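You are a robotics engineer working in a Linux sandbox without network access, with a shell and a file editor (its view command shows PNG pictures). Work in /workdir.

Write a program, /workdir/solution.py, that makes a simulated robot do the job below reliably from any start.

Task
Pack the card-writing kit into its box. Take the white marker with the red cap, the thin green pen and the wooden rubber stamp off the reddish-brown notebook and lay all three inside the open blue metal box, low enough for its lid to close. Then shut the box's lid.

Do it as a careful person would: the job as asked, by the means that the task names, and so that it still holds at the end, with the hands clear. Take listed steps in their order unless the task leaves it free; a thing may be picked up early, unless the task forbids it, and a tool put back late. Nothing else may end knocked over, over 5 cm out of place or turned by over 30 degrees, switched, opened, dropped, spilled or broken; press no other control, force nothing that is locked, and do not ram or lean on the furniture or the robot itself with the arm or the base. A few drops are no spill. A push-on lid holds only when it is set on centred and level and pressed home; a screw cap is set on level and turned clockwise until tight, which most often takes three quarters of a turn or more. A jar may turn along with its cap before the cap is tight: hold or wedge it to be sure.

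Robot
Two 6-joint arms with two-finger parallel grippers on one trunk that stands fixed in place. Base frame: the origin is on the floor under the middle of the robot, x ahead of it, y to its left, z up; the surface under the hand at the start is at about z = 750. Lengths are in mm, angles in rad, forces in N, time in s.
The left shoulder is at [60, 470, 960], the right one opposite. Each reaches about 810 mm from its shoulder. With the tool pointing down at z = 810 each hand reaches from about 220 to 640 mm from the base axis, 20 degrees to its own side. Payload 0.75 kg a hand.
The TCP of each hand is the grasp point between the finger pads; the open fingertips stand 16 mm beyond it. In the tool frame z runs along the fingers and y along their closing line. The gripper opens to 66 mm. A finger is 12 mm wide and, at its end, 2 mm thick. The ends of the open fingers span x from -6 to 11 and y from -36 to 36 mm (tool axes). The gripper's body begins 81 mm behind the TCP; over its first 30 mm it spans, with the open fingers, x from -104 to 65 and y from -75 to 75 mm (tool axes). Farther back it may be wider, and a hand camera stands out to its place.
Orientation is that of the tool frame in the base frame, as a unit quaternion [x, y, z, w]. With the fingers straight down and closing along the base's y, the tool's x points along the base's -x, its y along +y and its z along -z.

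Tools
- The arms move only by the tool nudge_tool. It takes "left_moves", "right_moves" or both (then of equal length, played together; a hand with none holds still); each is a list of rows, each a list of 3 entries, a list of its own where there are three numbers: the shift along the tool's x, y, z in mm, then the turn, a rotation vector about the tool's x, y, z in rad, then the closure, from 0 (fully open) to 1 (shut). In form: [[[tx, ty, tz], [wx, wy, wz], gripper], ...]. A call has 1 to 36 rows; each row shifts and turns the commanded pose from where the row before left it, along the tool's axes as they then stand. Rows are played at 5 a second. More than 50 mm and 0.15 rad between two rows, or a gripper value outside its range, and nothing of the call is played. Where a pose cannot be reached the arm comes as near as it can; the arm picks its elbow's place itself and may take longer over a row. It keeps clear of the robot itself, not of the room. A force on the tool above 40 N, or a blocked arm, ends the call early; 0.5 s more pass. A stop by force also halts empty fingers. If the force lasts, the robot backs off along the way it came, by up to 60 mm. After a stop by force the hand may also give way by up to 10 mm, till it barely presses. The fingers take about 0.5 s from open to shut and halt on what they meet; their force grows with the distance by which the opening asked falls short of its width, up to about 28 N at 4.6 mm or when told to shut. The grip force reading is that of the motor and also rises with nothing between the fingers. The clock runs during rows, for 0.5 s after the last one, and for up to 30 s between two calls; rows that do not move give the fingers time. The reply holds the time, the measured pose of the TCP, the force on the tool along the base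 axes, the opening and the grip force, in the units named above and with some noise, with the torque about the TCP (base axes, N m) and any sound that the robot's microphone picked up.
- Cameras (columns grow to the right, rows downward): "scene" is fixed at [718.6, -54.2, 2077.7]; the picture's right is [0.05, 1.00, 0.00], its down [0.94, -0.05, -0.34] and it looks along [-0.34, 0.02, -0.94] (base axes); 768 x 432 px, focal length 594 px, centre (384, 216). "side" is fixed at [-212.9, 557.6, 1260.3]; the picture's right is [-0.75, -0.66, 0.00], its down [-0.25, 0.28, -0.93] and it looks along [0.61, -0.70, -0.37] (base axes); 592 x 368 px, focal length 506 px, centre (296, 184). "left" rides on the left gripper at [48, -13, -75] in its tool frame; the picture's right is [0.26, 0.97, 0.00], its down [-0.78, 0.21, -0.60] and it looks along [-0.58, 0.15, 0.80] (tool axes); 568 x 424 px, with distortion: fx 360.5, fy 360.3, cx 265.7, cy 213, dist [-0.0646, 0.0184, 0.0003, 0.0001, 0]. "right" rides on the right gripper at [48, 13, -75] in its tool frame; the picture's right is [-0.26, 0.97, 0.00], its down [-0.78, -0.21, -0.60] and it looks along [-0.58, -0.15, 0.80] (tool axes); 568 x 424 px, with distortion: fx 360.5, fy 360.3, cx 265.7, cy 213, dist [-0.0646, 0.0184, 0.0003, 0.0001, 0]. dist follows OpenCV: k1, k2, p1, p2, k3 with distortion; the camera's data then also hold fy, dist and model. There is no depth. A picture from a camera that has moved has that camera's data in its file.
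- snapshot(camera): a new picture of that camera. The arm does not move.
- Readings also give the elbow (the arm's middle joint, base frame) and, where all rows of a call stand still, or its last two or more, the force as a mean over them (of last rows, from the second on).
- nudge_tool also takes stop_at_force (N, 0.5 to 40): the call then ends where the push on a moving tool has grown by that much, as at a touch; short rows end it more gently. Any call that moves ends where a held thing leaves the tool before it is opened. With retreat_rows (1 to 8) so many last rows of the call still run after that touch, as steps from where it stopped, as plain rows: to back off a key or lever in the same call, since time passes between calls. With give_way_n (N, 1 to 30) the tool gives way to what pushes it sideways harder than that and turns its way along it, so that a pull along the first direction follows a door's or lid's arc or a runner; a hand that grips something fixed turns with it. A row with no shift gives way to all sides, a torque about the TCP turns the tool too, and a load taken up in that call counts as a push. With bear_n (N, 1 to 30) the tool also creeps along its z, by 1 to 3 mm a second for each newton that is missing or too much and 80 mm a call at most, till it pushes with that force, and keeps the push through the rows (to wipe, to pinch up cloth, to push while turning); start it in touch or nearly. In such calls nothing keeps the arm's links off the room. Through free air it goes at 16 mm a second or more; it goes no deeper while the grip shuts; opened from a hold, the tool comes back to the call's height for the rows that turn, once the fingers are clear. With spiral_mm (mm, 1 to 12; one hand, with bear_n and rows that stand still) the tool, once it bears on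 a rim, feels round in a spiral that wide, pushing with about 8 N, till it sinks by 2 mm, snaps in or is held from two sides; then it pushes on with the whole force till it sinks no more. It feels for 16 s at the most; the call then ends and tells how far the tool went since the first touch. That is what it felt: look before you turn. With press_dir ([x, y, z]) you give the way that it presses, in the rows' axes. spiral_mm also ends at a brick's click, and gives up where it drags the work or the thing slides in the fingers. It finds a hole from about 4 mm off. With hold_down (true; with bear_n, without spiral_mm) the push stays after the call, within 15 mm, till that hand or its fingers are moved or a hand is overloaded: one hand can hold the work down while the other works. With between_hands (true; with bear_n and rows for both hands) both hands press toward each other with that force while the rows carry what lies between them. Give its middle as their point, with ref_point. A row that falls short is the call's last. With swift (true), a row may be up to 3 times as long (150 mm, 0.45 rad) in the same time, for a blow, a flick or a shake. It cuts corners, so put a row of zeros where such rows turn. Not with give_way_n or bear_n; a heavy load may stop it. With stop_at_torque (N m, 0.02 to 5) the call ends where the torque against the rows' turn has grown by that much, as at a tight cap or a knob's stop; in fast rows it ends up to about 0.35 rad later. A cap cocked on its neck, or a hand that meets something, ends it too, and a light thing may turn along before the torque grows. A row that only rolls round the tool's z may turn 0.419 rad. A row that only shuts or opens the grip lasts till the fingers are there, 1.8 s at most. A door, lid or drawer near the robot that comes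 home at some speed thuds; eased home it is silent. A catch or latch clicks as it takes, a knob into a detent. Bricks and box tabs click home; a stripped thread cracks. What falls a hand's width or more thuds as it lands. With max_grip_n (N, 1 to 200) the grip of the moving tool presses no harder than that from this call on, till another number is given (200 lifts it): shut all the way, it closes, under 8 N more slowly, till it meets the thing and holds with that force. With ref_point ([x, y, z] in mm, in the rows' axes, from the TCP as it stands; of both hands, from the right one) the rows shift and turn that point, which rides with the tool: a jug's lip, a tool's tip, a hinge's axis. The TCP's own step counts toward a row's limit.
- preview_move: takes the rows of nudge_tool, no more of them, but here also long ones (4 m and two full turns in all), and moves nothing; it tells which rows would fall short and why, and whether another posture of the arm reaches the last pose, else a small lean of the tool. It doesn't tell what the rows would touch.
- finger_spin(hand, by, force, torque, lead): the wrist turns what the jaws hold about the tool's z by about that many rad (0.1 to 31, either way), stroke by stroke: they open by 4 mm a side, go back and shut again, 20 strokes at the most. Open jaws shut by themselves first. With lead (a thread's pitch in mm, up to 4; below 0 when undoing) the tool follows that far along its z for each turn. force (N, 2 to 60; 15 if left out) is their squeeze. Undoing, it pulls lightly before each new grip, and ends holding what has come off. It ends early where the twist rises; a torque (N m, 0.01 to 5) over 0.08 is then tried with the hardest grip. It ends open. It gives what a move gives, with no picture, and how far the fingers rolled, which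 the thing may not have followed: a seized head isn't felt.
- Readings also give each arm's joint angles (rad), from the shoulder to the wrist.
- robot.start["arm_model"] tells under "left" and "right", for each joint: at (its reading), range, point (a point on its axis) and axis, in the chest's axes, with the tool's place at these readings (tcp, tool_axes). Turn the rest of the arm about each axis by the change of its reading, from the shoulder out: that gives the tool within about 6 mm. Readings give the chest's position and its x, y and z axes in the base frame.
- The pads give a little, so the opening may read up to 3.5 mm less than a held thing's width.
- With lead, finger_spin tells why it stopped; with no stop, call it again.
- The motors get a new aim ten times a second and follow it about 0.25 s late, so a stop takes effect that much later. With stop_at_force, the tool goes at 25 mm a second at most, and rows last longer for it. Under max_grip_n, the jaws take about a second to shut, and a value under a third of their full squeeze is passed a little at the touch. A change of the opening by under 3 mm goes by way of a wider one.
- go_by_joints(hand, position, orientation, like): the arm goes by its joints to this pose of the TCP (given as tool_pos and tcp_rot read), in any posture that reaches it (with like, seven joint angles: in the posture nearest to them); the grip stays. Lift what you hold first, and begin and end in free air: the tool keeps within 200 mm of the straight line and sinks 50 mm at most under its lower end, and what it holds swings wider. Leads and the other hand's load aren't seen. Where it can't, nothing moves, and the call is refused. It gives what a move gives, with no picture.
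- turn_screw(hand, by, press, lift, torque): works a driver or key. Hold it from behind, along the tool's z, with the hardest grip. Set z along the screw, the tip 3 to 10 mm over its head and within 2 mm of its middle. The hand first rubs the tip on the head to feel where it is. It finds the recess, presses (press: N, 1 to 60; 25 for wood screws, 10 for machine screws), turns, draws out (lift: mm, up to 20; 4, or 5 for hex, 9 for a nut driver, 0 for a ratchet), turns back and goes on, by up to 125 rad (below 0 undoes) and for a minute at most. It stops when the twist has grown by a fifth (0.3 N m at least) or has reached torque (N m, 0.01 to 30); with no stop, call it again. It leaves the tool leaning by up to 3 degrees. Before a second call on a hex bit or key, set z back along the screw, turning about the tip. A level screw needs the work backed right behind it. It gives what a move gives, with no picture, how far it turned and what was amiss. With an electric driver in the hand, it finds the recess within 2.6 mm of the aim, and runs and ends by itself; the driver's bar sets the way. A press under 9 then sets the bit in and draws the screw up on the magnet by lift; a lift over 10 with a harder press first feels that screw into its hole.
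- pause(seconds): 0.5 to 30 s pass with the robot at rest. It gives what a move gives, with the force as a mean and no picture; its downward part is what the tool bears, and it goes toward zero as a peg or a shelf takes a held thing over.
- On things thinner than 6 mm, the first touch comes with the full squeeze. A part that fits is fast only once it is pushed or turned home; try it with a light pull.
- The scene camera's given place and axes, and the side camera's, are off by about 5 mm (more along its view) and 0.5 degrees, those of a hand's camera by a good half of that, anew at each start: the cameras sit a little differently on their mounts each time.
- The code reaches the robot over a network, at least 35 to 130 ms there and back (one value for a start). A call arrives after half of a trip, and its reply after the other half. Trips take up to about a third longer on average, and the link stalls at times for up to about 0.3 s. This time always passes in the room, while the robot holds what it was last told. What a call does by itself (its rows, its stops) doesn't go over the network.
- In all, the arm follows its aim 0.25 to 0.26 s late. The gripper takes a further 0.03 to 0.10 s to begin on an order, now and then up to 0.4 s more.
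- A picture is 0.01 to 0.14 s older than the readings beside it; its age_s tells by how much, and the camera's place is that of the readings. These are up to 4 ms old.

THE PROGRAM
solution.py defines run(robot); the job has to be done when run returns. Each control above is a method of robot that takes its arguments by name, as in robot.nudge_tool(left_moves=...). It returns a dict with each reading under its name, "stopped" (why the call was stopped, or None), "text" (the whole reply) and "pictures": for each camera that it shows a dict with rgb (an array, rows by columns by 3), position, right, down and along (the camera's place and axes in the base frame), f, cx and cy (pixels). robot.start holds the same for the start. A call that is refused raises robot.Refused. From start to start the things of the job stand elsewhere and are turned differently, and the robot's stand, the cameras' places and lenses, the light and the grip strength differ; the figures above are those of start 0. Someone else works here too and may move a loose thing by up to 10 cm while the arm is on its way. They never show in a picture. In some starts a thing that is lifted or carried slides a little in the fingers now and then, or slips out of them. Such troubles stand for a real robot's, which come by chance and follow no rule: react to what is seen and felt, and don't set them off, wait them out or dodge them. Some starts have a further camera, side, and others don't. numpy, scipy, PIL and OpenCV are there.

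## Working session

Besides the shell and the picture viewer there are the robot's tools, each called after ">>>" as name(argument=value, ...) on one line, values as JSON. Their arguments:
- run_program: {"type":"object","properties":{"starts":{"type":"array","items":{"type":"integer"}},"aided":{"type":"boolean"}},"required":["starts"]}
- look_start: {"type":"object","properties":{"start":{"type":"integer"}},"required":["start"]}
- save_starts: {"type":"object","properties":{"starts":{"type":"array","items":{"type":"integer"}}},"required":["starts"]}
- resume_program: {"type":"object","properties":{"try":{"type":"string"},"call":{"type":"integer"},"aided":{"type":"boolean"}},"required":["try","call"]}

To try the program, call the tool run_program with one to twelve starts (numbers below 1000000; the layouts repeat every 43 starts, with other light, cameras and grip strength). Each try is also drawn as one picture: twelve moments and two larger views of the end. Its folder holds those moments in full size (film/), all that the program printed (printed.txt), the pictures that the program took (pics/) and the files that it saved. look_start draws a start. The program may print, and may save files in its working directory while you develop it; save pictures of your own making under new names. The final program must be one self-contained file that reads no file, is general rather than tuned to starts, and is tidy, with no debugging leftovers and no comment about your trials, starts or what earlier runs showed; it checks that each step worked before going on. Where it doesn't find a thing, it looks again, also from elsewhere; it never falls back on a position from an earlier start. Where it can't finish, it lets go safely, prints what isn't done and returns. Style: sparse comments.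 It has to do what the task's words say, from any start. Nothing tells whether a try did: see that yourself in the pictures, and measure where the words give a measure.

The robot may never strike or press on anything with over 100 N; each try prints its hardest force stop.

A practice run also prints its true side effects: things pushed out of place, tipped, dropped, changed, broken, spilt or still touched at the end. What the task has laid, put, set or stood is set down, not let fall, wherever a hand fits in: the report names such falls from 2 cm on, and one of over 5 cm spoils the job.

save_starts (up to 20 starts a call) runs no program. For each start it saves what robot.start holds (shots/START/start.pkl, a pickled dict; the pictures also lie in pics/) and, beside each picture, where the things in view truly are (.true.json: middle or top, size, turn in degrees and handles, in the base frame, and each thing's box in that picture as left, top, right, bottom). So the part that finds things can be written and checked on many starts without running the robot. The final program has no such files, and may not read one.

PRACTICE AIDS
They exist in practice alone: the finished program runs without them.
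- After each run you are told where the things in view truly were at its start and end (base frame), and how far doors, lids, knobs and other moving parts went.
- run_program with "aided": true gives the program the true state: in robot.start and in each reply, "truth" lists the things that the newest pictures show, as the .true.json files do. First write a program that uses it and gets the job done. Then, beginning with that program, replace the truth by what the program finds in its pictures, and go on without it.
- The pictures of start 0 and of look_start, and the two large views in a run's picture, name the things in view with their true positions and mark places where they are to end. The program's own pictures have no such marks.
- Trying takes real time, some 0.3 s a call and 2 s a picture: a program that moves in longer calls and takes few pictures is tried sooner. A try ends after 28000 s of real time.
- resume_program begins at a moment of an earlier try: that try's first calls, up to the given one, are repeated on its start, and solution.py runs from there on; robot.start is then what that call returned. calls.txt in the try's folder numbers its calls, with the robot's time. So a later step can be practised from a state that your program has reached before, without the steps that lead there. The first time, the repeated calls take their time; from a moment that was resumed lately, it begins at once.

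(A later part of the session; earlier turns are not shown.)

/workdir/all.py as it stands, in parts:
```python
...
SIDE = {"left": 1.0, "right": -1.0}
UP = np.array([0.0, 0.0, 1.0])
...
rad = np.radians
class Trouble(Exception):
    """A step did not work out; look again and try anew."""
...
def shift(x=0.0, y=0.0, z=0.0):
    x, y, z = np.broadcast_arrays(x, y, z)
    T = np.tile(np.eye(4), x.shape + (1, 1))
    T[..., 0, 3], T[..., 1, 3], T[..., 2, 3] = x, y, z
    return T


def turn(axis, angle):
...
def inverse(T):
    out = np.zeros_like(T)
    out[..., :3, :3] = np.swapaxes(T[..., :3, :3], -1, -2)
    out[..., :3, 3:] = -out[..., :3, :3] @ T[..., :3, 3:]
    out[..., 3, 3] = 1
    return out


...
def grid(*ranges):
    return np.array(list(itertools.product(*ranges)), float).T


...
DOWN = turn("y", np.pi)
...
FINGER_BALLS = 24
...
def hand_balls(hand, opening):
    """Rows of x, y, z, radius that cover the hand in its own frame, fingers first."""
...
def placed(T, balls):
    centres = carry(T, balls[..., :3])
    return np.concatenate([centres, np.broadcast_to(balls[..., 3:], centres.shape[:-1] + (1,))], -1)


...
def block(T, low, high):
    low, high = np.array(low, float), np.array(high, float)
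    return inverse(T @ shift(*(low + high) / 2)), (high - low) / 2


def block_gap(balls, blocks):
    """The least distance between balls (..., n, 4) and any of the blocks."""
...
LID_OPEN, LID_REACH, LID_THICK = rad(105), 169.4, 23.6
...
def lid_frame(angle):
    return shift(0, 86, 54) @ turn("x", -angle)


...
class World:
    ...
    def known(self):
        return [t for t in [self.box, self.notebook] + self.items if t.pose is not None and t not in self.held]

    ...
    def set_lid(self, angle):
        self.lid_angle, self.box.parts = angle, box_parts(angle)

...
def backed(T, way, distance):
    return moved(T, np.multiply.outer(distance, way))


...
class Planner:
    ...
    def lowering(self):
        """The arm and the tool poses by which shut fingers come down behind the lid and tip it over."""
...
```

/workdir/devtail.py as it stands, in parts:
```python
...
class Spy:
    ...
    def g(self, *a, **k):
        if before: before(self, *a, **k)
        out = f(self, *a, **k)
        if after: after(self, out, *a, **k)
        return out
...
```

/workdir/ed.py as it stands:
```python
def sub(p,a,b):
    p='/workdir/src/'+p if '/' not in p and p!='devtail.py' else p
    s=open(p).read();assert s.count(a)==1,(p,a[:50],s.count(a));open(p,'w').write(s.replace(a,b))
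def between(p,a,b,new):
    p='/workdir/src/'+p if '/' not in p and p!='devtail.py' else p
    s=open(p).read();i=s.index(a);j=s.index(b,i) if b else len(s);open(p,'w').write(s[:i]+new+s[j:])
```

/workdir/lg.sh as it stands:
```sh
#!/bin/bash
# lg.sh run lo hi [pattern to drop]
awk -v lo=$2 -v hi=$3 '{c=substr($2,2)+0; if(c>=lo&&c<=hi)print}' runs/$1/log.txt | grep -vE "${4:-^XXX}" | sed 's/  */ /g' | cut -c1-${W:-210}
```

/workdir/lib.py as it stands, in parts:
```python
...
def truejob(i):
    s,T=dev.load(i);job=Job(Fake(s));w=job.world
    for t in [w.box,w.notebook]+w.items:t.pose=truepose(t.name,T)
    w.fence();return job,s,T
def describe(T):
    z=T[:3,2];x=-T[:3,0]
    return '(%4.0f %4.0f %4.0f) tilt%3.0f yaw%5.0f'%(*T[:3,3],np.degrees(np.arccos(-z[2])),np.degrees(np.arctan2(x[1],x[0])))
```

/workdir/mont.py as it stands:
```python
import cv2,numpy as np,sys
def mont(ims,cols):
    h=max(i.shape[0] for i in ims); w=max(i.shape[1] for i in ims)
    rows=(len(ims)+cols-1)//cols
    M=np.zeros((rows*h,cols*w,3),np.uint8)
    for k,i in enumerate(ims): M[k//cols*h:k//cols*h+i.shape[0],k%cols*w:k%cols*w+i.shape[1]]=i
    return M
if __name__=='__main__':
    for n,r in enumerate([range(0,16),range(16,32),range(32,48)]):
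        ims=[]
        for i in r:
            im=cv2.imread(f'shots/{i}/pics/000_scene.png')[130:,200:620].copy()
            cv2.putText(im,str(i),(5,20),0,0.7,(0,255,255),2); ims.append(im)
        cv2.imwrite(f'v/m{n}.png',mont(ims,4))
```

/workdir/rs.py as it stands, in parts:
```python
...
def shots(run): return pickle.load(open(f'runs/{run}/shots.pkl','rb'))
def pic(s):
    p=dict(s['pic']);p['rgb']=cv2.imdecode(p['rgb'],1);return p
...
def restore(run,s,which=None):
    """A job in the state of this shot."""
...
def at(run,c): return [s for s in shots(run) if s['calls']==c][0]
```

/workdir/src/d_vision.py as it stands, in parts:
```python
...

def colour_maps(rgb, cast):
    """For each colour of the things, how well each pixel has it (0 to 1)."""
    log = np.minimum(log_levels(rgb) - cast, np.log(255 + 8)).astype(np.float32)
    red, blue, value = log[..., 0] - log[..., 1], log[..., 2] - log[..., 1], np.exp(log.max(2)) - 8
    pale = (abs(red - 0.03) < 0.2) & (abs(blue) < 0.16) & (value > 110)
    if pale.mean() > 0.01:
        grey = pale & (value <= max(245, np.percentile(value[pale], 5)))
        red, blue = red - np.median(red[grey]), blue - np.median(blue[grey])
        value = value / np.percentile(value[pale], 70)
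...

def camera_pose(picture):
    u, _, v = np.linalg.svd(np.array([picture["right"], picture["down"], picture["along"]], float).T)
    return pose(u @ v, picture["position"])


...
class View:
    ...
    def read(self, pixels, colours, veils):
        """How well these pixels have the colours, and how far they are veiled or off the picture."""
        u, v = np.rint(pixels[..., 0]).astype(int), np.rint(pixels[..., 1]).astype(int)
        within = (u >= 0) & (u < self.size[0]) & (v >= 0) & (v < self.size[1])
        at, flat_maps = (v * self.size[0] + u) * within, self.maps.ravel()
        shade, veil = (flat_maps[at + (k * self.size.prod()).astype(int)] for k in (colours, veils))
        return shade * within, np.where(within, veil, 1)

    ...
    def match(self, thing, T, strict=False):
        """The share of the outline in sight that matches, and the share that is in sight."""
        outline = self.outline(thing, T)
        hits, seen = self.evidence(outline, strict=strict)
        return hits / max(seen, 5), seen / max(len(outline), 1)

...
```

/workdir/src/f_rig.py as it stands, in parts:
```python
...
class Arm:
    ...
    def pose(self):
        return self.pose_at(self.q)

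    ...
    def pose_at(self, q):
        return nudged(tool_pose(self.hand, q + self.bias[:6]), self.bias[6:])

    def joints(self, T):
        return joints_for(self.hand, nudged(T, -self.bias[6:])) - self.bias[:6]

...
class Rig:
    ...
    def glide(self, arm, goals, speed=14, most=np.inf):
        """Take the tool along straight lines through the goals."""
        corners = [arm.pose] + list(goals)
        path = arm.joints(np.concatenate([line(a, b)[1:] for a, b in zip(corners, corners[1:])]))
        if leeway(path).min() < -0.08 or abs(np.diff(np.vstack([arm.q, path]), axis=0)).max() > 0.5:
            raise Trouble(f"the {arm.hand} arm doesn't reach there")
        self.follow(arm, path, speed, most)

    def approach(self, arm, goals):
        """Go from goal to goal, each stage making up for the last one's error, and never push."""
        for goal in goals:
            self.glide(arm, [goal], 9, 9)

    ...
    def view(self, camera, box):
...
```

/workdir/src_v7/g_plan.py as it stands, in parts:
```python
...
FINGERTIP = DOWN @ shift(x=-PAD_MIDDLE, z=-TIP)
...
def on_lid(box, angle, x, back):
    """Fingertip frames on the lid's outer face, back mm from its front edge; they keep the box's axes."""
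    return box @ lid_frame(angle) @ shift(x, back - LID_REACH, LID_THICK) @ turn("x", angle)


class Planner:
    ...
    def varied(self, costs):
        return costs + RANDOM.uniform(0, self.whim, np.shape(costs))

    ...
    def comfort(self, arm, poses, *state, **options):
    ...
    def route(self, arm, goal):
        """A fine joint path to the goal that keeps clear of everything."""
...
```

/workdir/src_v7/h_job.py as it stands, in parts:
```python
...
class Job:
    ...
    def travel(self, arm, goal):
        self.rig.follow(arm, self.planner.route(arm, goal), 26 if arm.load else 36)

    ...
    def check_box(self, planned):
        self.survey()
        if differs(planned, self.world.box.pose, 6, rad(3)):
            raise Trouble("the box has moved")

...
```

View /workdir/v/a.png

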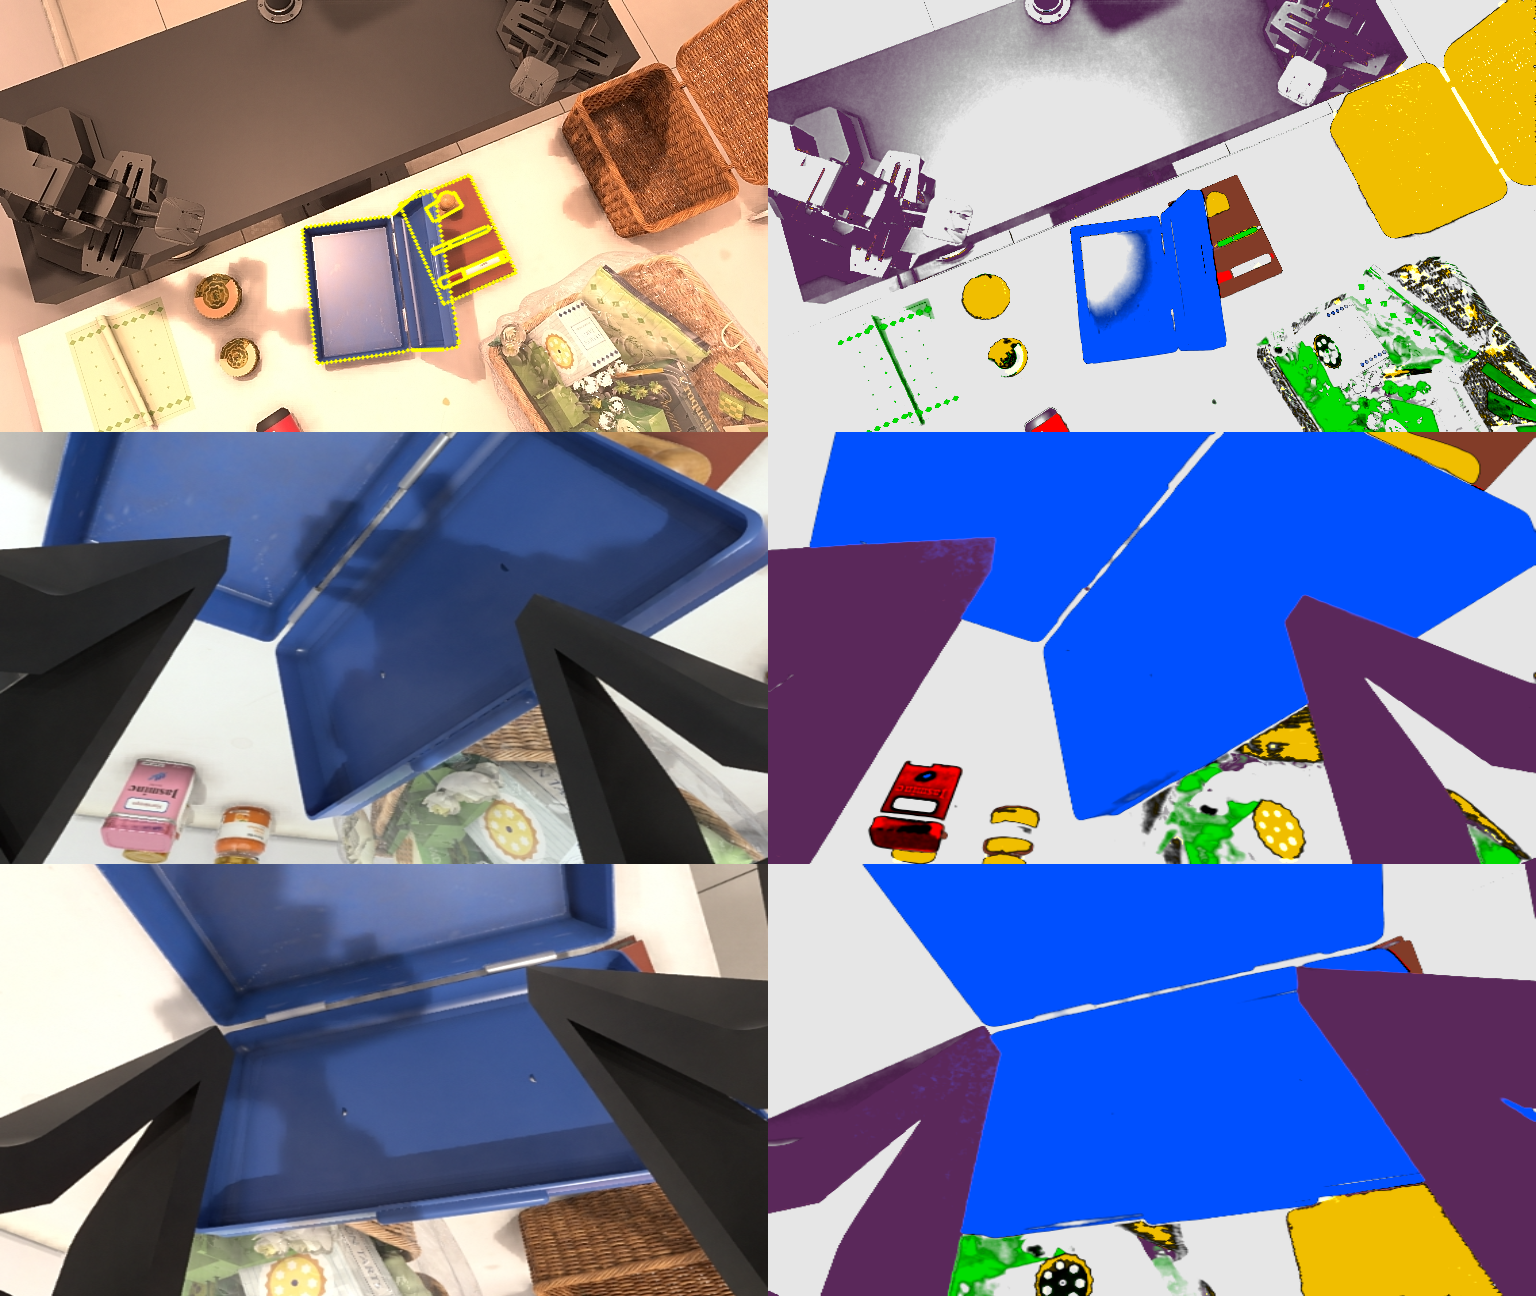

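```bash
cd /workdir; cat > z4.py <<'EOF'
# match shares under old and new colour maps, on every third shot
from rs import *
import sys,glob,lib
old={'np':np,'cv2':cv2};old.update({k:v for k,v in vars(lib).items() if not k.startswith('__')})
src=open('src_v7/d_vision.py').read();exec(src[src.index('def colour_maps'):src.index('def camera_pose')],old)
R={}
for d in sorted(sum([glob.glob('runs/'+p) for p in sys.argv[1:]],[])):
    run=d.split('/')[1]
    for s in shots(run)[::4]:
        job,th=restore(run,s,'post');v=job.rig.view(s['camera'],job.world.box)
        new=[v.match(t,t.pose) for t in job.world.known()]
        keep=lib.colour_maps;lib.colour_maps=lambda rgb,c:old['colour_maps'](rgb);v=job.rig.view(s['camera'],job.world.box);lib.colour_maps=keep
        for t,n in zip(job.world.known(),new):
            o=v.match(t,t.pose)
            if o[1]>.3 and o[0]>.5:
                R.setdefault((t.name,s['camera']=='scene'),[]).append(n[0]-o[0])
                if n[0]-o[0]<-.1: print(run,s['calls'],s['camera'],t.name,np.round(o,2).tolist(),np.round(n,2).tolist(),flush=True)
for k,a in R.items(): print(k,len(a),'%.3f'%np.mean(a),np.round(np.percentile(a,[0,5,95,100]),2).tolist())
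EOF
(timeout 550 python3 x1.py 1 '013*' '014*' '015*' '016*' '022*' '024*' > /tmp/x1.txt 2>&1 &) ; timeout 550 python3 z4.py '015*' '016*' '022*' 2>&1 | tail -40; cat /tmp/x1.txt
```

```text
Traceback (most recent call last):
  File "/workdir/z4.py", line 9, in <module>
    for s in shots(run)[::4]:
             ~~~~~^^^^^
  File "/workdir/rs.py", line 2, in shots
    def shots(run): return pickle.load(open(f'runs/{run}/shots.pkl','rb'))
                                       ~~~~^^^^^^^^^^^^^^^^^^^^^^^^^^^^^^
FileNotFoundError: [Errno 2] No such file or directory: 'runs/015_start135/shots.pkl'
013_start12 0 ['marker none']
014_start86 0 ['pen none']
```

```bash
cd /workdir; grep -n "TROUBLE" runs/024_start313/log.txt | head -20; grep -E "survey|truth" runs/024_start313/log.txt | cut -c1-70 | head -60
```

```text
36: 56.0 c26 TROUBLE the marker slipped out
37: 57.1 c27 TROUBLE the marker slipped out
129:187.6 c99 TROUBLE the pen slipped out
130:188.8 c100 TROUBLE the pen slipped out
217:316.9 c167 TROUBLE the stamp slipped out
218:318.1 c168 TROUBLE the stamp slipped out
294:456.1 c225 TROUBLE the box has moved
303:475.4 c230 TROUBLE the box has moved
312:495.9 c235 TROUBLE the box has moved
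  7.0 c3 survey lid 105 b (343 -89 750) tilt0 yaw114 0.98/1.00 | n (34
  7.0 c3    truth b (344 -95 776) -66.0 | l (463 -43 884) None | n (35
 23.6 c7 survey lid 105 b (343 -89 750) tilt0 yaw114 0.98/1.00 | n (34
 23.6 c7    truth b (344 -95 776) -66.0 | l (463 -43 884) None | n (35
 62.8 c29 survey lid 105 b (343 -89 750) tilt0 yaw114 0.98/1.00 | n (3
 62.8 c29    truth b (344 -95 776) -66.0 | l (463 -43 884) None | n (3
 76.7 c33 survey lid 105 b (343 -89 750) tilt0 yaw114 0.96/0.89 | n (3
 76.7 c33    truth b (344 -95 776) -66.0 | l (463 -43 884) None | n (3
108.1 c54 survey lid 105 b (342 -89 750) tilt0 yaw114 0.97/0.86 | n (3
108.1 c54    truth b (344 -95 776) -66.0 | l (463 -43 884) None | n (3
111.0 c56 survey lid 105 b (342 -89 750) tilt0 yaw114 0.97/0.86 | n (3
111.0 c56    truth b (344 -95 776) -66.0 | l (463 -43 884) None | n (3
142.9 c77 survey lid 105 b (343 -89 750) tilt0 yaw114 0.98/1.00 | n (3
142.9 c77    truth b (344 -95 776) -66.0 | l (463 -43 884) None | n (3
155.6 c81 survey lid 105 b (343 -89 750) tilt0 yaw114 0.98/1.00 | n (3
155.6 c81    truth b (344 -95 776) -66.0 | l (463 -43 884) None | n (3
191.7 c102 survey lid 105 b (343 -89 750) tilt0 yaw114 0.97/1.00 | n (
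191.7 c102    truth b (344 -95 776) -66.0 | l (463 -43 884) None | n (
207.7 c106 survey lid 105 b (343 -90 750) tilt0 yaw114 0.94/1.00 | n (
207.7 c106    truth b (344 -95 776) -66.0 | l (463 -43 884) None | n (
241.4 c128 survey lid 105 b (343 -89 750) tilt0 yaw114 0.96/0.83 | n (
241.4 c128    truth b (344 -95 776) -66.0 | l (463 -43 884) None | n (
245.5 c130 survey lid 105 b (343 -89 750) tilt0 yaw114 0.97/0.88 | n (
245.5 c130    truth b (344 -95 776) -66.0 | l (463 -43 884) None | n (
278.8 c153 survey lid 105 b (343 -89 750) tilt0 yaw114 0.97/1.00 | n (
278.8 c153    truth b (344 -95 776) -66.0 | l (463 -43 884) None | n (
290.8 c157 survey lid 105 b (343 -89 750) tilt0 yaw114 0.98/1.00 | n (
290.8 c157    truth b (344 -95 776) -66.0 | l (463 -43 884) None | n (
320.7 c170 survey lid 105 b (343 -89 750) tilt0 yaw114 0.97/1.00 | n (
320.7 c170    truth b (344 -95 776) -66.0 | l (463 -43 884) None | n (
341.3 c176 survey lid 105 b (343 -89 750) tilt0 yaw114 0.98/1.00 | n (
341.3 c176    truth b (344 -95 776) -66.0 | l (463 -43 884) None | n (
405.7 c197 survey lid 105 b (343 -89 750) tilt0 yaw114 0.97/0.89 | n (
405.7 c197    truth b (344 -95 776) -66.0 | l (463 -43 884) None | n (
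410.0 c199 survey lid 105 b (343 -89 750) tilt0 yaw114 0.96/0.90 | n (
410.0 c199    truth b (344 -95 776) -66.0 | l (463 -43 884) None | n (
447.0 c223 survey lid 105 b (343 -89 750) tilt0 yaw114 0.98/1.00 | n (
447.0 c223    truth b (344 -95 776) -66.0 | l (463 -43 884) None | n (
456.1 c225 survey lid 105 b (349 -87 750) tilt0 yaw113 0.70/1.00 | n (
456.1 c225    truth b (347 -93 785) -66.0 | l (477 -37 877) None | n (
466.1 c228 survey lid 105 b (343 -89 750) tilt0 yaw114 0.98/1.00 | n (
466.1 c228    truth b (344 -95 776) -66.0 | l (463 -43 884) None | n (
475.4 c230 survey lid 105 b (350 -87 750) tilt0 yaw113 0.69/1.00 | n (
475.4 c230    truth b (348 -93 786) -66.0 | l (479 -36 876) None | n (
486.3 c233 survey lid 105 b (343 -89 750) tilt0 yaw114 0.98/1.00 | n (
486.3 c233    truth b (344 -95 776) -66.0 | l (463 -43 884) None | n (
495.9 c235 survey lid 105 b (349 -87 750) tilt0 yaw113 0.70/0.99 | n (
495.9 c235    truth b (347 -94 785) -66.0 | l (477 -37 877) None | n (
506.8 c238 survey lid 105 b (343 -89 750) tilt0 yaw114 0.97/1.00 | n (
506.8 c238    truth b (344 -95 776) -66.0 | l (463 -43 884) None | n (
517.6 c240 survey lid 105 b (343 -89 750) tilt0 yaw114 0.97/1.00 | n (
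517.6 c240    truth b (344 -95 776) -66.0 | l (463 -43 884) None | n (
536.1 c246 survey lid 0 b (343 -88 750) tilt0 yaw114 0.85/1.00 | n (34
536.1 c246    truth b (344 -95 776) -66.0 | l (342 -96 826) None | n (
536.1 c247 survey lid 0 b (343 -88 750) tilt0 yaw114 0.84/1.00 | n (34
536.1 c247    truth b (344 -95 776) -66.0 | l (342 -96 826) None | n (
```

```bash
cd /workdir; ./lg.sh 024_start313 222 247 'truth'; ls runs/024_start313 | tail -22; python3 - <<'EOF'
from rs import *
ims=[]
for c in (223,225,230,240):
    s=at('024_start313',c);ims.append(pic(s)['rgb'][...,::-1])
cv2.imwrite('v/a.png',np.vstack([np.hstack(ims[:2]),np.hstack(ims[2:])]))
EOF
```

```text
447.0 c222 follow r (216 -300 1067) tilt0 yaw55 miss [ 0.8 -0.2 -2.6 -0.1 -0.1 -0.4] w 66.3 F [6.9, 8.2, 4.1]
447.0 c223 survey lid 105 b (343 -89 750) tilt0 yaw114 0.98/1.00 | n (347 149 750) tilt0 yaw-180 0.98/0.76 | m (307 -105 761) tilt0 yaw-67 0.99/1.00 | p (339 -94 757) tilt0 yaw-82 0.91/1.00 | s (400 -134 767) t
447.0 c223 PLAN lid right 8 (547 -124 907) tilt80 yaw-96 (396 -190 925) tilt80 yaw-96
456.1 c224 follow r (545 -116 974) tilt81 yaw-94 miss [-1.4 7.4 11.8 1.2 -0.3 0.6] w 0.0 F [-16.5, -3.1, 6.9]
456.1 c225 survey lid 105 b (349 -87 750) tilt0 yaw113 0.70/1.00 | n (347 149 750) tilt0 yaw-180 0.98/0.76 | m (309 -102 761) tilt0 yaw-66 0.98/1.00 | p (340 -91 757) tilt0 yaw-83 0.94/1.00 | s (402 -133 767) t
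456.1 c225 TROUBLE the box has moved
460.1 c226 follow r (547 -122 1035) tilt81 yaw-96 miss [ 1.4 -5.6 -8.2 -0.6 0.3 -0.4] w 0.0 F [2.5, 0.0, -7.5]
466.1 c227 follow r (213 -300 1069) tilt0 yaw55 miss [-1.6 0.2 -1.3 -0.4 -0.2 0. ] w 66.0 F [8.3, 6.8, 4.7]
466.1 c228 survey lid 105 b (343 -89 750) tilt0 yaw114 0.98/1.00 | n (347 149 750) tilt0 yaw-180 0.99/0.76 | m (302 -107 761) tilt0 yaw-67 0.99/1.00 | p (339 -93 757) tilt0 yaw-83 0.91/1.00 | s (400 -133 767) t
466.1 c228 PLAN lid right 8 (547 -124 907) tilt80 yaw-96 (396 -190 925) tilt80 yaw-96
475.4 c229 follow r (546 -117 972) tilt81 yaw-96 miss [-0.1 6.9 10.3 0.8 -0. 0.4] w 0.0 F [-8.2, -1.9, 6.5]
475.4 c230 survey lid 105 b (350 -87 750) tilt0 yaw113 0.69/1.00 | n (347 149 750) tilt0 yaw-180 0.97/0.77 | m (303 -103 761) tilt0 yaw-67 0.97/1.00 | p (341 -92 757) tilt0 yaw-83 0.93/1.00 | s (404 -132 767) t
475.4 c230 TROUBLE the box has moved
480.2 c231 follow r (543 -166 1015) tilt80 yaw-100 miss [ 0.9 -4.3 -10.5 -0.5 0.7 0. ] w 0.0 F [18.4, 5.0, -4.3]
486.3 c232 follow r (213 -300 1067) tilt1 yaw55 miss [-1.5 0.1 -3.2 -0.6 -0.4 -0.4] w 66.0 F [8.5, 7.3, 5.2]
486.3 c233 survey lid 105 b (343 -89 750) tilt0 yaw114 0.98/1.00 | n (347 149 750) tilt0 yaw-180 0.99/0.76 | m (301 -107 761) tilt0 yaw-68 0.98/1.00 | p (339 -94 757) tilt0 yaw-83 0.91/1.00 | s (399 -133 767) t
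486.3 c233 PLAN lid right 8 (547 -124 907) tilt80 yaw-96 (396 -190 925) tilt80 yaw-96
495.9 c234 follow r (545 -116 974) tilt81 yaw-96 miss [-1.9 8. 12.1 1.3 -0. 0.5] w 0.1 F [-16.5, -3.7, 5.4]
495.9 c235 survey lid 105 b (349 -87 750) tilt0 yaw113 0.70/0.99 | n (347 149 750) tilt0 yaw-180 0.98/0.76 | m (303 -104 761) tilt0 yaw-68 0.98/1.00 | p (340 -91 757) tilt0 yaw-83 0.94/1.00 | s (402 -133 767) t
495.9 c235 TROUBLE the box has moved
500.8 c236 follow r (547 -119 1036) tilt80 yaw-98 miss [ 2.4 -3.4 -7.7 -0.8 0.3 -0.7] w 0.1 F [-0.3, -0.1, -9.0]
506.8 c237 follow r (213 -302 1068) tilt1 yaw55 miss [-1.9 -2. -1.9 -0.6 -0.2 0.4] w 65.7 F [7.5, 8.0, 5.4]
506.8 c238 survey lid 105 b (343 -89 750) tilt0 yaw114 0.97/1.00 | n (347 149 750) tilt0 yaw-180 0.99/0.76 | m (302 -107 761) tilt0 yaw-67 0.98/1.00 | p (339 -93 757) tilt0 yaw-83 0.92/1.00 | s (398 -134 767) t
506.8 c238 PLAN lid right 8 (547 -123 912) tilt80 yaw84 (396 -189 930) tilt80 yaw84
517.6 c239 follow r (550 -123 969) tilt80 yaw85 miss [ 3. 0.3 2.6 0.4 -0.3 -0.1] w 0.0 F [-15.5, -6.2, 3.4]
517.6 c240 survey lid 105 b (343 -89 750) tilt0 yaw114 0.97/1.00 | n (347 149 750) tilt0 yaw-180 0.99/0.76 | m (301 -107 761) tilt0 yaw-67 0.98/1.00 | p (339 -95 757) tilt0 yaw-82 0.92/1.00 | s (399 -134 767) t
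520.2 c241 follow r (545 -123 947) tilt80 yaw83 miss [-1.3 0. 0.3 0.2 0. -0.1] w 0.0 F [4.8, -0.8, 5.3]
522.2 c242 follow r (549 -122 913) tilt80 yaw84 miss [2. 0.8 1.5 0.2 0. 0.1] w 0.0 F [-14.4, -3.8, 5.8]
529.0 c243 TEXT None ['heard: click']
529.0 c243 follow r (392 -189 930) tilt80 yaw83 miss [-3.7 0.7 0.4 0. 0.2 0.1] w 0.0 F [10.3, 4.1, -8.8]
531.2 c244 follow r (399 -191 985) tilt80 yaw83 miss [ 3. -1.2 0.5 0. 0.2 0.1] w 0.0 F [0.3, -0.2, -8.7]
536.1 c245 follow r (214 -300 1067) tilt0 yaw55 miss [-1.4 0.2 -2.5 -0.4 -0.3 -0.1] w 65.4 F [2.0, -0.5, -8.5]
536.1 c246 survey lid 0 b (343 -88 750) tilt0 yaw114 0.85/1.00 | n (348 148 750) tilt0 yaw-180 0.98/1.00 | m (302 -106 761) tilt0 yaw-67 0.00/0.00 | p (339 -94 757) tilt0 yaw-82 0.00/0.00 | s (399 -133 767) til
536.1 c247 survey lid 0 b (343 -88 750) tilt0 yaw114 0.84/1.00 | n (348 148 750) tilt0 yaw-180 0.98/1.00 | m (302 -106 761) tilt0 yaw-67 0.00/0.00 | p (339 -94 757) tilt0 yaw-82 0.00/0.00 | s (399 -133 767) til
o172_right.jpg
o174_left.jpg
o176_scene.jpg
o177_left.jpg
o179_left.jpg
o187_right.jpg
o197_scene.jpg
o199_scene.jpg
o221_right.jpg
o223_scene.jpg
o225_scene.jpg
o228_scene.jpg
o230_scene.jpg
o233_scene.jpg
o235_scene.jpg
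o238_scene.jpg
o240_scene.jpg
o246_scene.jpg
o247_scene.jpg
printed.txt
shots.pkl
solution.py
```

View /workdir/v/a.png

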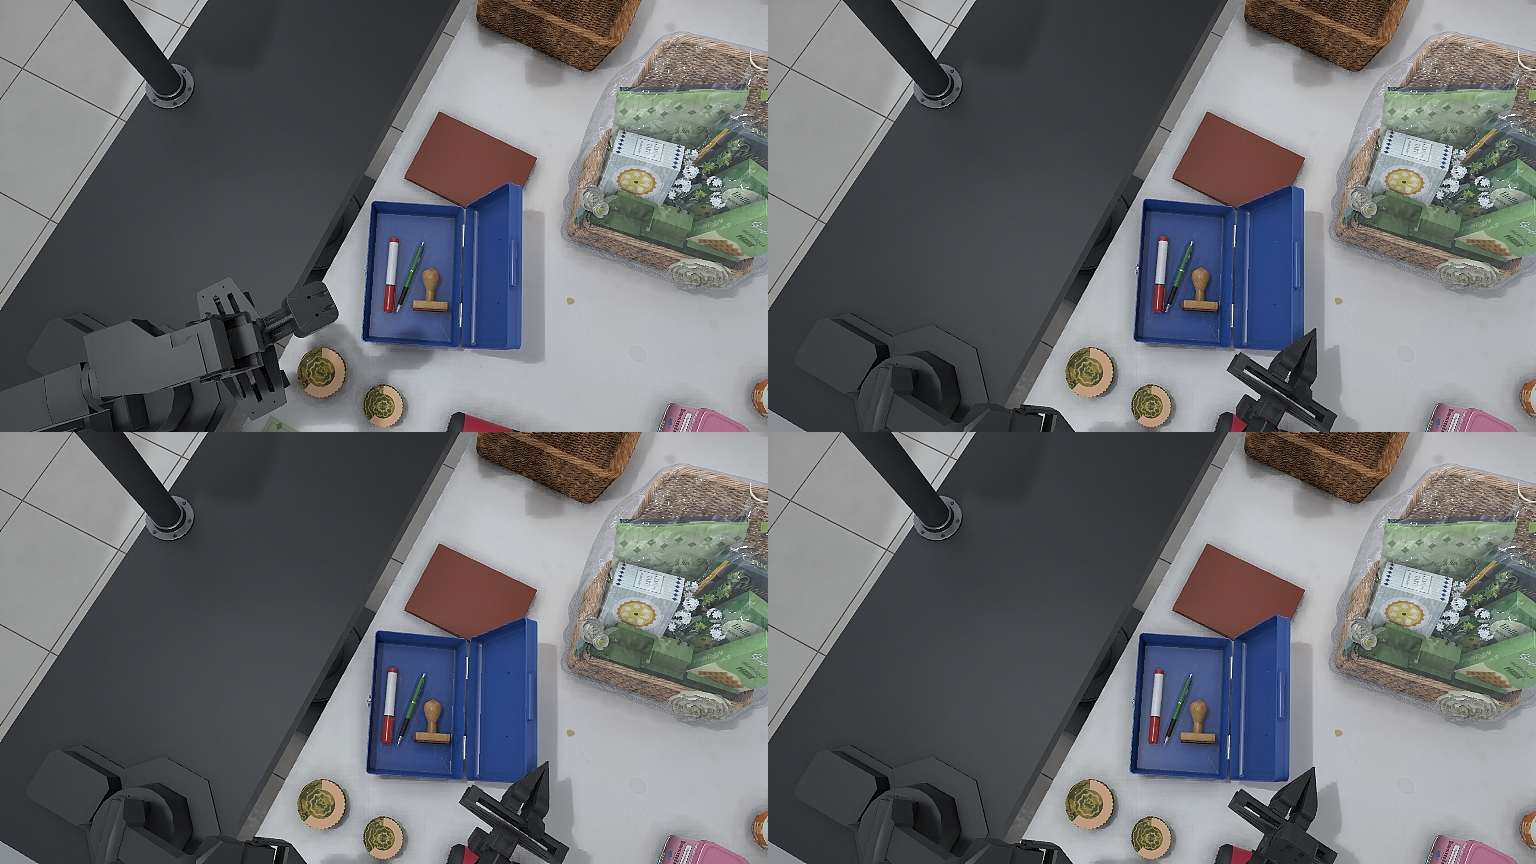

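```bash
cd /workdir; cat /tmp/x1.txt; for d in runs/01[3-6]* runs/02[2-4]*; do grep -A1 "PLAN lid" $d/log.txt 2>/dev/null | grep follow | head -1 | sed 's/  */ /g' | awk -v d=${d#runs/} '{print d, $0}' | sed 's/follow//; s/w 0.*//' ; done | awk '{print}' | cut -c1-110 | awk '{ $2="";$3=""; print }' | head -70
cat > z5.py <<'EOF'
from lib import *
import sys
lid=[block(np.eye(4),(-123,-LID_REACH,-1),(123,0,LID_THICK))]
for i in range(43):
    job,s,T=truejob(i);w=job.world
    for it in w.items: it.pose=None
    arm,poses=job.planner.lowering()
    L=inverse(w.box.pose@lid_frame(LID_OPEN));g=lambda P:block_gap(placed(L@P,hand_balls(arm.hand,0)),lid)
    print(i,arm.hand[0],describe(poses[0]),'%.0f %.0f'%(g(poses[0]),g(backed(poses[0],UP,55))),end=' | ' if i%2==0 else '\n',flush=True)
EOF
timeout 500 python3 z5.py
```

```text
013_start12 0 ['marker none']
014_start86 0 ['pen none']
Traceback (most recent call last):
  File "/workdir/x1.py", line 6, in <module>
    run=d.split('/')[1];s=shots(run)[0];_,T=dev.load(int(run.split('start')[1])%43)
                          ~~~~~^^^^^
  File "/workdir/rs.py", line 2, in shots
    def shots(run): return pickle.load(open(f'runs/{run}/shots.pkl','rb'))
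                                       ~~~~^^^^^^^^^^^^^^^^^^^^^^^^^^^^^^
FileNotFoundError: [Errno 2] No such file or directory: 'runs/015_start135/shots.pkl'
013_start12   r (554 -141 966) tilt80 yaw-98 miss [ 1.3 0.6 4. 0.2 0.1 -0.2]
013_start21   r (369 -201 978) tilt20 yaw-2 miss [ 0.6 -0.6 1.1 0.2 0.2 -0. ]
013_start22   r (240 -271 976) tilt20 yaw-59 miss [ 1. 0.8 -1. 0. -0.2 -0.2]
013_start25   r (631 -62 969) tilt80 yaw-91 miss [ 2.7 0.3 7.1 0.1 -0.4 0.1]
013_start3   r (624 -164 981) tilt61 yaw24 miss [ 3.2 -1.3 9.8 0.5 -0.5 -0.3]
013_start9   r (552 -334 978) tilt21 yaw22 miss [0.4 0.4 0.4 0.7 0.2 0. ]
014_start100   r (487 -261 976) tilt21 yaw36 miss [ 1.4 3.7 -0.7 1.1 0.4 0. ]
014_start86   l (365 84 981) tilt21 yaw73 miss [ 3.2 1.1 5. -0.3 -0.5 0.4]
014_start87   r (523 -246 979) tilt21 yaw14 miss [ 0.1 -0.6 1.8 0.7 0. -0.2]
014_start88   r (537 -109 976) tilt60 yaw45 miss [-0.8 -0.5 4.8 0.3 0. 0.1]
014_start90   l (256 -24 979) tilt20 yaw-74 miss [-3.1 -3.6 1.5 0.4 -0.5 -0.2]
014_start91   r (519 -207 982) tilt21 yaw94 miss [-1.5 2.9 4.7 0.8 0.1 0.4]
014_start94   r (175 -234 976) tilt20 yaw110 miss [ 0.2 -0.1 0.5 -0.2 -0.4 0.2]
014_start96   r (523 -171 973) tilt60 yaw37 miss [0.7 1.4 2.3 0.3 0.2 0.2]
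014_start97   l (157 -9 980) tilt21 yaw-66 miss [-0.9 -1.3 3.1 -0.2 -0.9 0.1]
014_start99   r (501 -353 981) tilt21 yaw16 miss [0.1 0.4 4.1 1. 0.2 0.1]
015_start101   l (376 123 981) tilt21 yaw90 miss [ 0.6 -0.3 5.7 -0.7 -0.2 0.1]
015_start102   r (396 -285 981) tilt21 yaw6 miss [ 0. 1.4 3.4 1.1 0.1 -0.2]
015_start103   l (362 125 981) tilt20 yaw179 miss [ 2.1 0.9 4.1 -0.3 -0.2 0.3]
015_start104   r (267 -327 976) tilt20 yaw-36 miss [ 1.4 1.1 -0.8 0.2 -0.1 -0.1]
015_start105   l (197 18 974) tilt20 yaw-93 miss [ 2.3 -0.7 -3.1 0.6 -0.6 -0.1]
015_start106   r (431 -249 979) tilt20 yaw16 miss [0.3 1.4 2.5 0.3 0. 0.1]
015_start109   l (335 106 977) tilt20 yaw88 miss [ 1.2 1.4 1. -0. 0. 0.5]
015_start110   r (470 -303 979) tilt21 yaw16 miss [1.9 2.3 2.2 0.8 0. 0.3]
015_start113   l (247 124 979) tilt20 yaw-149 miss [-0.7 -0.6 1.8 0.1 -0. -0.2]
015_start135   l (355 138 978) tilt21 yaw94 miss [ 0.7 -0.9 2.5 -0.5 -0.5 -0. ]
015_start136   l (441 119 975) tilt19 yaw-36 miss [-0.2 3.5 -2.5 0.5 0.5 0.1]
016_start114   l (258 51 978) tilt20 yaw79 miss [ 1.4 -2.1 2.5 -0.1 -0.4 0.1]
016_start115   l (154 -11 976) tilt20 yaw-82 miss [-2.2 0.8 -1.1 0.4 -0.7 -0.3]
016_start116   l (175 2 976) tilt21 yaw-92 miss [-0.2 0.4 -0.9 -0.1 -0.6 0.4]
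016_start117   r (138 -208 976) tilt21 yaw93 miss [-0.4 -0.4 0.4 0.4 -0.9 0. ]
016_start118   l (410 169 980) tilt20 yaw-154 miss [ 0.9 1.4 2.8 -0.5 -0.1 0.6]
016_start119   r (478 -239 984) tilt21 yaw25 miss [ 1.6 3.6 6.7 0.7 -0.6 0.2]
016_start120   r (435 -265 983) tilt21 yaw16 miss [ 1.4 1.5 5.7 1.2 0. -0.5]
016_start121   l (229 75 977) tilt20 yaw-100 miss [ 0.2 0.7 0.5 0.5 -0.4 -0. ]
016_start122   l (207 -27 979) tilt21 yaw-76 miss [ 1.1 1. 2.1 -0.1 -0.9 0.2]
016_start129   l (336 69 982) tilt20 yaw165 miss [-1.4 -1.8 6.2 -0.3 -0.4 -0.2]
016_start155   r (503 -244 982) tilt21 yaw33 miss [-0.1 1.3 4.7 0.8 -0.2 0.2]
016_start178   l (349 117 982) tilt20 yaw-164 miss [2.4 0.3 5.1 0.1 0.1 0. ]
022_start123   r (412 -234 980) tilt21 yaw27 miss [-0.4 2. 3. 0.7 -0. 0.4]
022_start124   l (142 -31 979) tilt21 yaw-82 miss [-1.3 1.4 1.5 0.1 -0.6 -0.1]
022_start125   r (473 -321 979) tilt21 yaw22 miss [-2.3 2.9 2.3 0.7 0.1 0.1]
022_start126   l (347 114 981) tilt20 yaw-178 miss [ 2.4 -0.7 4.4 -0.5 -0.4 0.2]
022_start127   l (229 76 978) tilt20 yaw-150 miss [ 1.2 -1.8 1.5 -0.2 -0.5 0.3]
022_start128   r (450 -250 981) tilt21 yaw9 miss [0.8 3.9 3.6 1.1 0. 0.3]
022_start172   l (329 72 978) tilt40 yaw90 miss [-1.2 -2.5 5.8 -0.3 -0. -0. ]
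022_start221   l (331 112 979) tilt20 yaw94 miss [ 1.9 -0.3 3.1 -0.1 -0.1 0.1]
023_start302   r (532 -247 981) tilt21 yaw13 miss [0.8 4.7 3.7 0.9 0.4 0.1]
023_start310   r (536 -338 980) tilt21 yaw22 miss [ 1.7 0.5 3.2 0.7 0.1 -0.1]
024_start312   l (161 4 979) tilt20 yaw-66 miss [-0.4 0.1 1.8 0.5 -0.6 0.1]
024_start313   r (545 -116 974) tilt81 yaw-94 miss [-1.4 7.4 11.8 1.2 -0.3 0.6]
024_start314   r (491 -346 977) tilt21 yaw17 miss [2.2 2.7 0.4 1. 0.4 0.1]
0 l ( 330   82  921) tilt 20 yaw   89 24 23 | 1 r ( 523 -245  922) tilt 20 yaw   14 21 25
2 r ( 536 -112  916) tilt 60 yaw   47 19 15 | 3 r ( 625 -159  916) tilt 60 yaw   25 19 15
4 l ( 254  -19  922) tilt 20 yaw  -75 21 25 | 5 r ( 524 -209  922) tilt 20 yaw   94 21 25
6 l ( 356  129  921) tilt 20 yaw   94 24 23 | 7 l ( 442  111  922) tilt 20 yaw  -36 21 25
8 r ( 180 -246  922) tilt 20 yaw  -71 21 25 | 9 r ( 540 -334  922) tilt 20 yaw   22 21 25
10 r ( 515 -174  916) tilt 60 yaw   38 19 15 | 11 l ( 155   -6  922) tilt 20 yaw  -66 21 25
12 r ( 548 -129  907) tilt 80 yaw  -96 5 2 | 13 r ( 493 -354  922) tilt 20 yaw   16 21 25
14 r ( 475 -268  922) tilt 20 yaw   35 21 25 | 15 l ( 366  115  921) tilt 20 yaw   90 24 23
16 r ( 412 -286  922) tilt 20 yaw    7 21 25 | 17 l ( 349  119  922) tilt 20 yaw  178 21 25
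18 r ( 266 -328  922) tilt 20 yaw  -36 21 25 | 19 l ( 196    8  922) tilt 20 yaw  -93 21 25
20 r ( 432 -252  922) tilt 20 yaw   15 21 25 | 21 r ( 377 -204  922) tilt 20 yaw   -2 21 25
22 r ( 238 -270  922) tilt 20 yaw  -59 21 25 | 23 l ( 340   97  921) tilt 20 yaw   87 24 23
24 r ( 463 -304  922) tilt 20 yaw   16 21 25 | 25 r ( 611  -74  907) tilt 80 yaw  -94 5 2
26 r ( 506 -242  922) tilt 20 yaw   33 21 25 | 27 l ( 251  119  922) tilt 20 yaw -149 21 25
28 l ( 263   42  921) tilt 20 yaw   78 24 23 | 29 l ( 155  -10  922) tilt 20 yaw  -83 21 25
30 l ( 166   -2  922) tilt 20 yaw  -92 21 25 | 31 r ( 146 -210  921) tilt 20 yaw   93 22 25
32 l ( 413  169  922) tilt 20 yaw -155 19 24 | 33 r ( 474 -248  922) tilt 20 yaw   27 21 25
34 r ( 439 -263  922) tilt 20 yaw   17 21 25 | 35 l ( 226   73  922) tilt 20 yaw -100 21 25
36 l ( 205  -39  922) tilt 20 yaw  -75 21 25 | 37 r ( 412 -239  922) tilt 20 yaw   26 21 25
38 l ( 146  -45  922) tilt 20 yaw  -82 21 25 | 39 r ( 475 -315  922) tilt 20 yaw   22 21 25
40 l ( 342  119  922) tilt 20 yaw -180 21 25 | 41 l ( 225   61  922) tilt 20 yaw -150 21 25
42 r ( 449 -252  922) tilt 20 yaw    9 21 25 | 
```

```bash
cd /workdir; python3 - <<'EOF'
from ed import *
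between('g_plan.py','    def lowering(self):','    def lookouts','''    def lowering(self):
        """The arm and the tool poses by which shut fingers come down behind the lid, tip it over and rise."""
        start, box = self.world.lid_angle, self.world.box.pose
        angles = np.linspace(start + rad(18), max(start - rad(55), 0), 8)[np.r_[0, 0:8, 7], None]
        x, lean, heading, roll = grid((-108, -90, -70, 70, 90, 108), (20, 40, 60, 80),
                                      range(0, 360, 15), range(0, 360, 45))
        stance = turn("z", rad(heading)) @ turn("y", rad(lean)) @ turn("z", rad(roll)) @ FINGERTIP
        poses = on_lid(box, angles, x, 32) @ stance
        poses[[0, -1]] = backed(poses[[0, -1]], UP, 55)
        lid = [block(np.eye(4), (-123, -LID_REACH, -1), (123, 0, LID_THICK)),
               block(np.eye(4), (-55, -100, 0), (55, -74, 46))]
        in_lid = inverse(box @ lid_frame(np.minimum(angles, start))) @ poses
        best = (-np.inf,)
        for arm in self.rig.arms.values():
            balls = placed(in_lid, hand_balls(arm.hand, 0))
            coming = block_gap(balls[:2], lid).min(0) + 8
            pushing = block_gap(balls[..., FINGER_BALLS - 8:, :], lid).min(0) + 14
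            room = self.comfort(arm, poses, 0, lid=False).min(0)
            score = np.min([coming, pushing, room], 0) - self.varied(lean / 10 + abs(x) / 40)
            score[abs(np.diff(arm.joints(poses), axis=0)).max((0, 2)) > 0.5] = -200
            if score.max() > best[0]:
                best = score.max(), arm, poses[:, score.argmax()]
                self.dbg = [int(a[score.argmax()]) for a in (score, coming, pushing, room, x, lean, heading, roll)]
        if best[0] < 0:
            raise Trouble("no hand reaches the lid")
        return best[1:]

''')
between('h_job.py','        self.travel(arm, backed(poses[0], UP, 55))','        self.world.set_lid(0)','''        self.travel(arm, poses[0])
        self.check_box(box)
        rig.glide(arm, [backed(poses[1], UP, 35)])
        rig.approach(arm, poses[1:2])
        rig.glide(arm, poses[2:-1], 7)
        rig.glide(arm, poses[-1:])
''')
EOF
cat > z5.py <<'EOF'
from lib import *
import sys
lid=[block(np.eye(4),(-123,-LID_REACH,-1),(123,0,LID_THICK))]
for i in map(int,sys.argv[1:]):
    job,s,T=truejob(i);w=job.world
    for it in w.items: it.pose=None
    for a in job.arms:
        side=SIDE[a.hand];a.q=a.joints(shift(215, 300 * side, 1070) @ turn("z", -side * rad(55)) @ DOWN)
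    t0=time.time();arm,poses=job.planner.lowering();t1=time.time()-t0
    L=inverse(w.box.pose@lid_frame(LID_OPEN));g=lambda P:block_gap(placed(L@P,hand_balls(arm.hand,0)),lid)
    arm.opening=0;path=job.planner.route(arm,poses[0])
    print(i,arm.hand[0],describe(poses[1]),'gap %.0f %.0f route %.0f'%(g(poses[0]),g(poses[1]),g(arm.pose_at(path)).min()),getattr(job.planner,'dbg',''),'%.1fs'%t1,flush=True)
EOF
timeout 550 python3 z5.py 0 1 2 3 10 12 25 31 32
```

```text
0 l ( 336   79  921) tilt 20 yaw -166 gap 25 22 route 25 [21, 29, 27, 26, -90, 20, 105, 90] 0.6s
1 r ( 523 -245  922) tilt 20 yaw   14 gap 25 21 route 23 [22, 29, 27, 26, -70, 20, 60, 135] 0.5s
2 r ( 537 -115  920) tilt 40 yaw   57 gap 19 17 route 14 [17, 24, 27, 26, 108, 40, 0, 135] 0.6s
3 r ( 623 -169  912) tilt 60 yaw  -92 gap 21 22 route 8 [17, 28, 32, 26, 108, 60, 0, 0] 0.4s
10 r ( 515 -176  921) tilt 20 yaw  -96 gap 24 17 route 18 [20, 24, 25, 26, 108, 20, 30, 315] 0.5s
12 r ( 555 -135  912) tilt 60 yaw  -81 gap 14 14 route 8 [13, 22, 28, 26, 108, 60, 345, 0] 0.5s
25 l ( 514  137  919) tilt 40 yaw -154 gap 19 6 route 9 [6, 14, 20, 13, -108, 40, 180, 90] 0.4s
31 r ( 146 -210  921) tilt 20 yaw   93 gap 25 22 route 17 [22, 29, 26, 26, -70, 20, 60, 315] 0.6s
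32 l ( 413  169  922) tilt 20 yaw -155 gap 24 19 route 24 [22, 26, 28, 26, -70, 20, 90, 135] 0.4s
```

```bash
cd /workdir; python3 - <<'EOF'
from ed import *
sub('g_plan.py','poses[[0, -1]] = backed(poses[[0, -1]], UP, 55)','poses[0], poses[-1] = backed(poses[0], UP, 75), backed(poses[-1], UP, 55)')
sub('g_plan.py','''grid((-108, -90, -70, 70, 90, 108), (20, 40, 60, 80),
                                      range(0, 360, 15), range(0, 360, 45))''','''grid((-105, -70, 70, 105), range(20, 81, 15), range(0, 360, 10), range(0, 360, 30))''')
sub('g_plan.py','''            if score.max() > best[0]:
                best = score.max(), arm, poses[:, score.argmax()]
                self.dbg = [int(a[score.argmax()]) for a in (score, coming, pushing, room, x, lean, heading, roll)]
''','''            self.dbg = getattr(self,'dbg',[])+[[int(a[score.argmax()]) for a in (score, coming, pushing, room, x, lean, heading, roll)]]
            if score.max() > best[0]:
                best = score.max(), arm, poses[:, score.argmax()]
''')
EOF
timeout 550 python3 z5.py 0 1 2 3 5 7 9 10 11 12 13 25 31 32 38
```

```text
0 l ( 325   82  921) tilt 20 yaw   89 gap 32 24 route 32 [[21, 31, 29, 26, -105, 20, 90, 0], [17, 27, 25, 26, -105, 50, 180, 210]] 1.2s
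1 r ( 521 -248  921) tilt 20 yaw -109 gap 32 20 route 32 [[-20, -11, -5, 20, 105, 65, 270, 270], [22, 27, 27, 26, -70, 20, 70, 0]] 0.9s
2 r ( 537 -115  918) tilt 50 yaw   68 gap 29 19 route 28 [[4, 11, 17, 8, -70, 20, 160, 150], [17, 27, 25, 26, 105, 50, 0, 150]] 1.1s
3 r ( 623 -167  911) tilt 65 yaw  -92 gap 28 22 route 25 [[-16, -9, -3, -7, -70, 50, 260, 210], [16, 30, 33, 26, 105, 65, 0, 0]] 0.7s
5 r ( 523 -210  922) tilt 20 yaw   99 gap 33 18 route 33 [[-15, -7, -1, 2, -105, 50, 250, 30], [21, 25, 25, 26, 70, 20, 50, 150]] 1.0s
7 l ( 443  114  921) tilt 20 yaw   77 gap 32 22 route 32 [[22, 29, 28, 26, -70, 20, 100, 0], [5, 15, 28, 20, -105, 80, 210, 210]] 0.8s
9 r ( 538 -337  921) tilt 20 yaw -101 gap 32 20 route 32 [[-200, 22, 25, -200, -105, 20, 60, 240], [22, 27, 27, 26, -70, 20, 70, 0]] 0.8s
10 r ( 515 -173  921) tilt 35 yaw   76 gap 30 20 route 28 [[0, 6, 12, 15, -105, 35, 210, 30], [19, 27, 26, 26, 105, 35, 10, 150]] 1.0s
11 l ( 152   -5  921) tilt 20 yaw  171 gap 32 20 route 32 [[22, 27, 27, 26, 70, 20, 70, 0], [22, 27, 26, 26, -70, 20, 60, 330]] 1.1s
12 r ( 556 -130  915) tilt 65 yaw   50 gap 25 20 route 25 [[6, 12, 18, 23, -105, 35, 200, 30], [16, 27, 29, 26, 105, 65, 350, 150]] 0.8s
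13 r ( 491 -357  921) tilt 20 yaw -107 gap 32 20 route 32 [[-200, 2, 8, -200, -105, 20, 0, 300], [22, 27, 27, 26, -70, 20, 70, 0]] 1.2s
25 r ( 613  -78  907) tilt 80 yaw  -94 gap 12 8 route 11 [[2, 8, 14, 11, -105, 35, 190, 60], [5, 16, 28, 22, 105, 80, 330, 0]] 0.7s
31 r ( 145 -210  921) tilt 20 yaw  108 gap 33 19 route 31 [[21, 31, 26, 26, 105, 20, 60, 120], [22, 27, 26, 26, -70, 20, 60, 330]] 1.1s
32 l ( 413  169  922) tilt 20 yaw -170 gap 33 20 route 33 [[22, 28, 28, 26, -70, 20, 90, 120], [0, 8, 14, 22, -105, 65, 220, 0]] 1.0s
38 l ( 143  -42  921) tilt 20 yaw  155 gap 32 20 route 31 [[22, 27, 27, 26, 70, 20, 70, 0], [22, 27, 26, 26, -70, 20, 60, 330]] 1.1s
```

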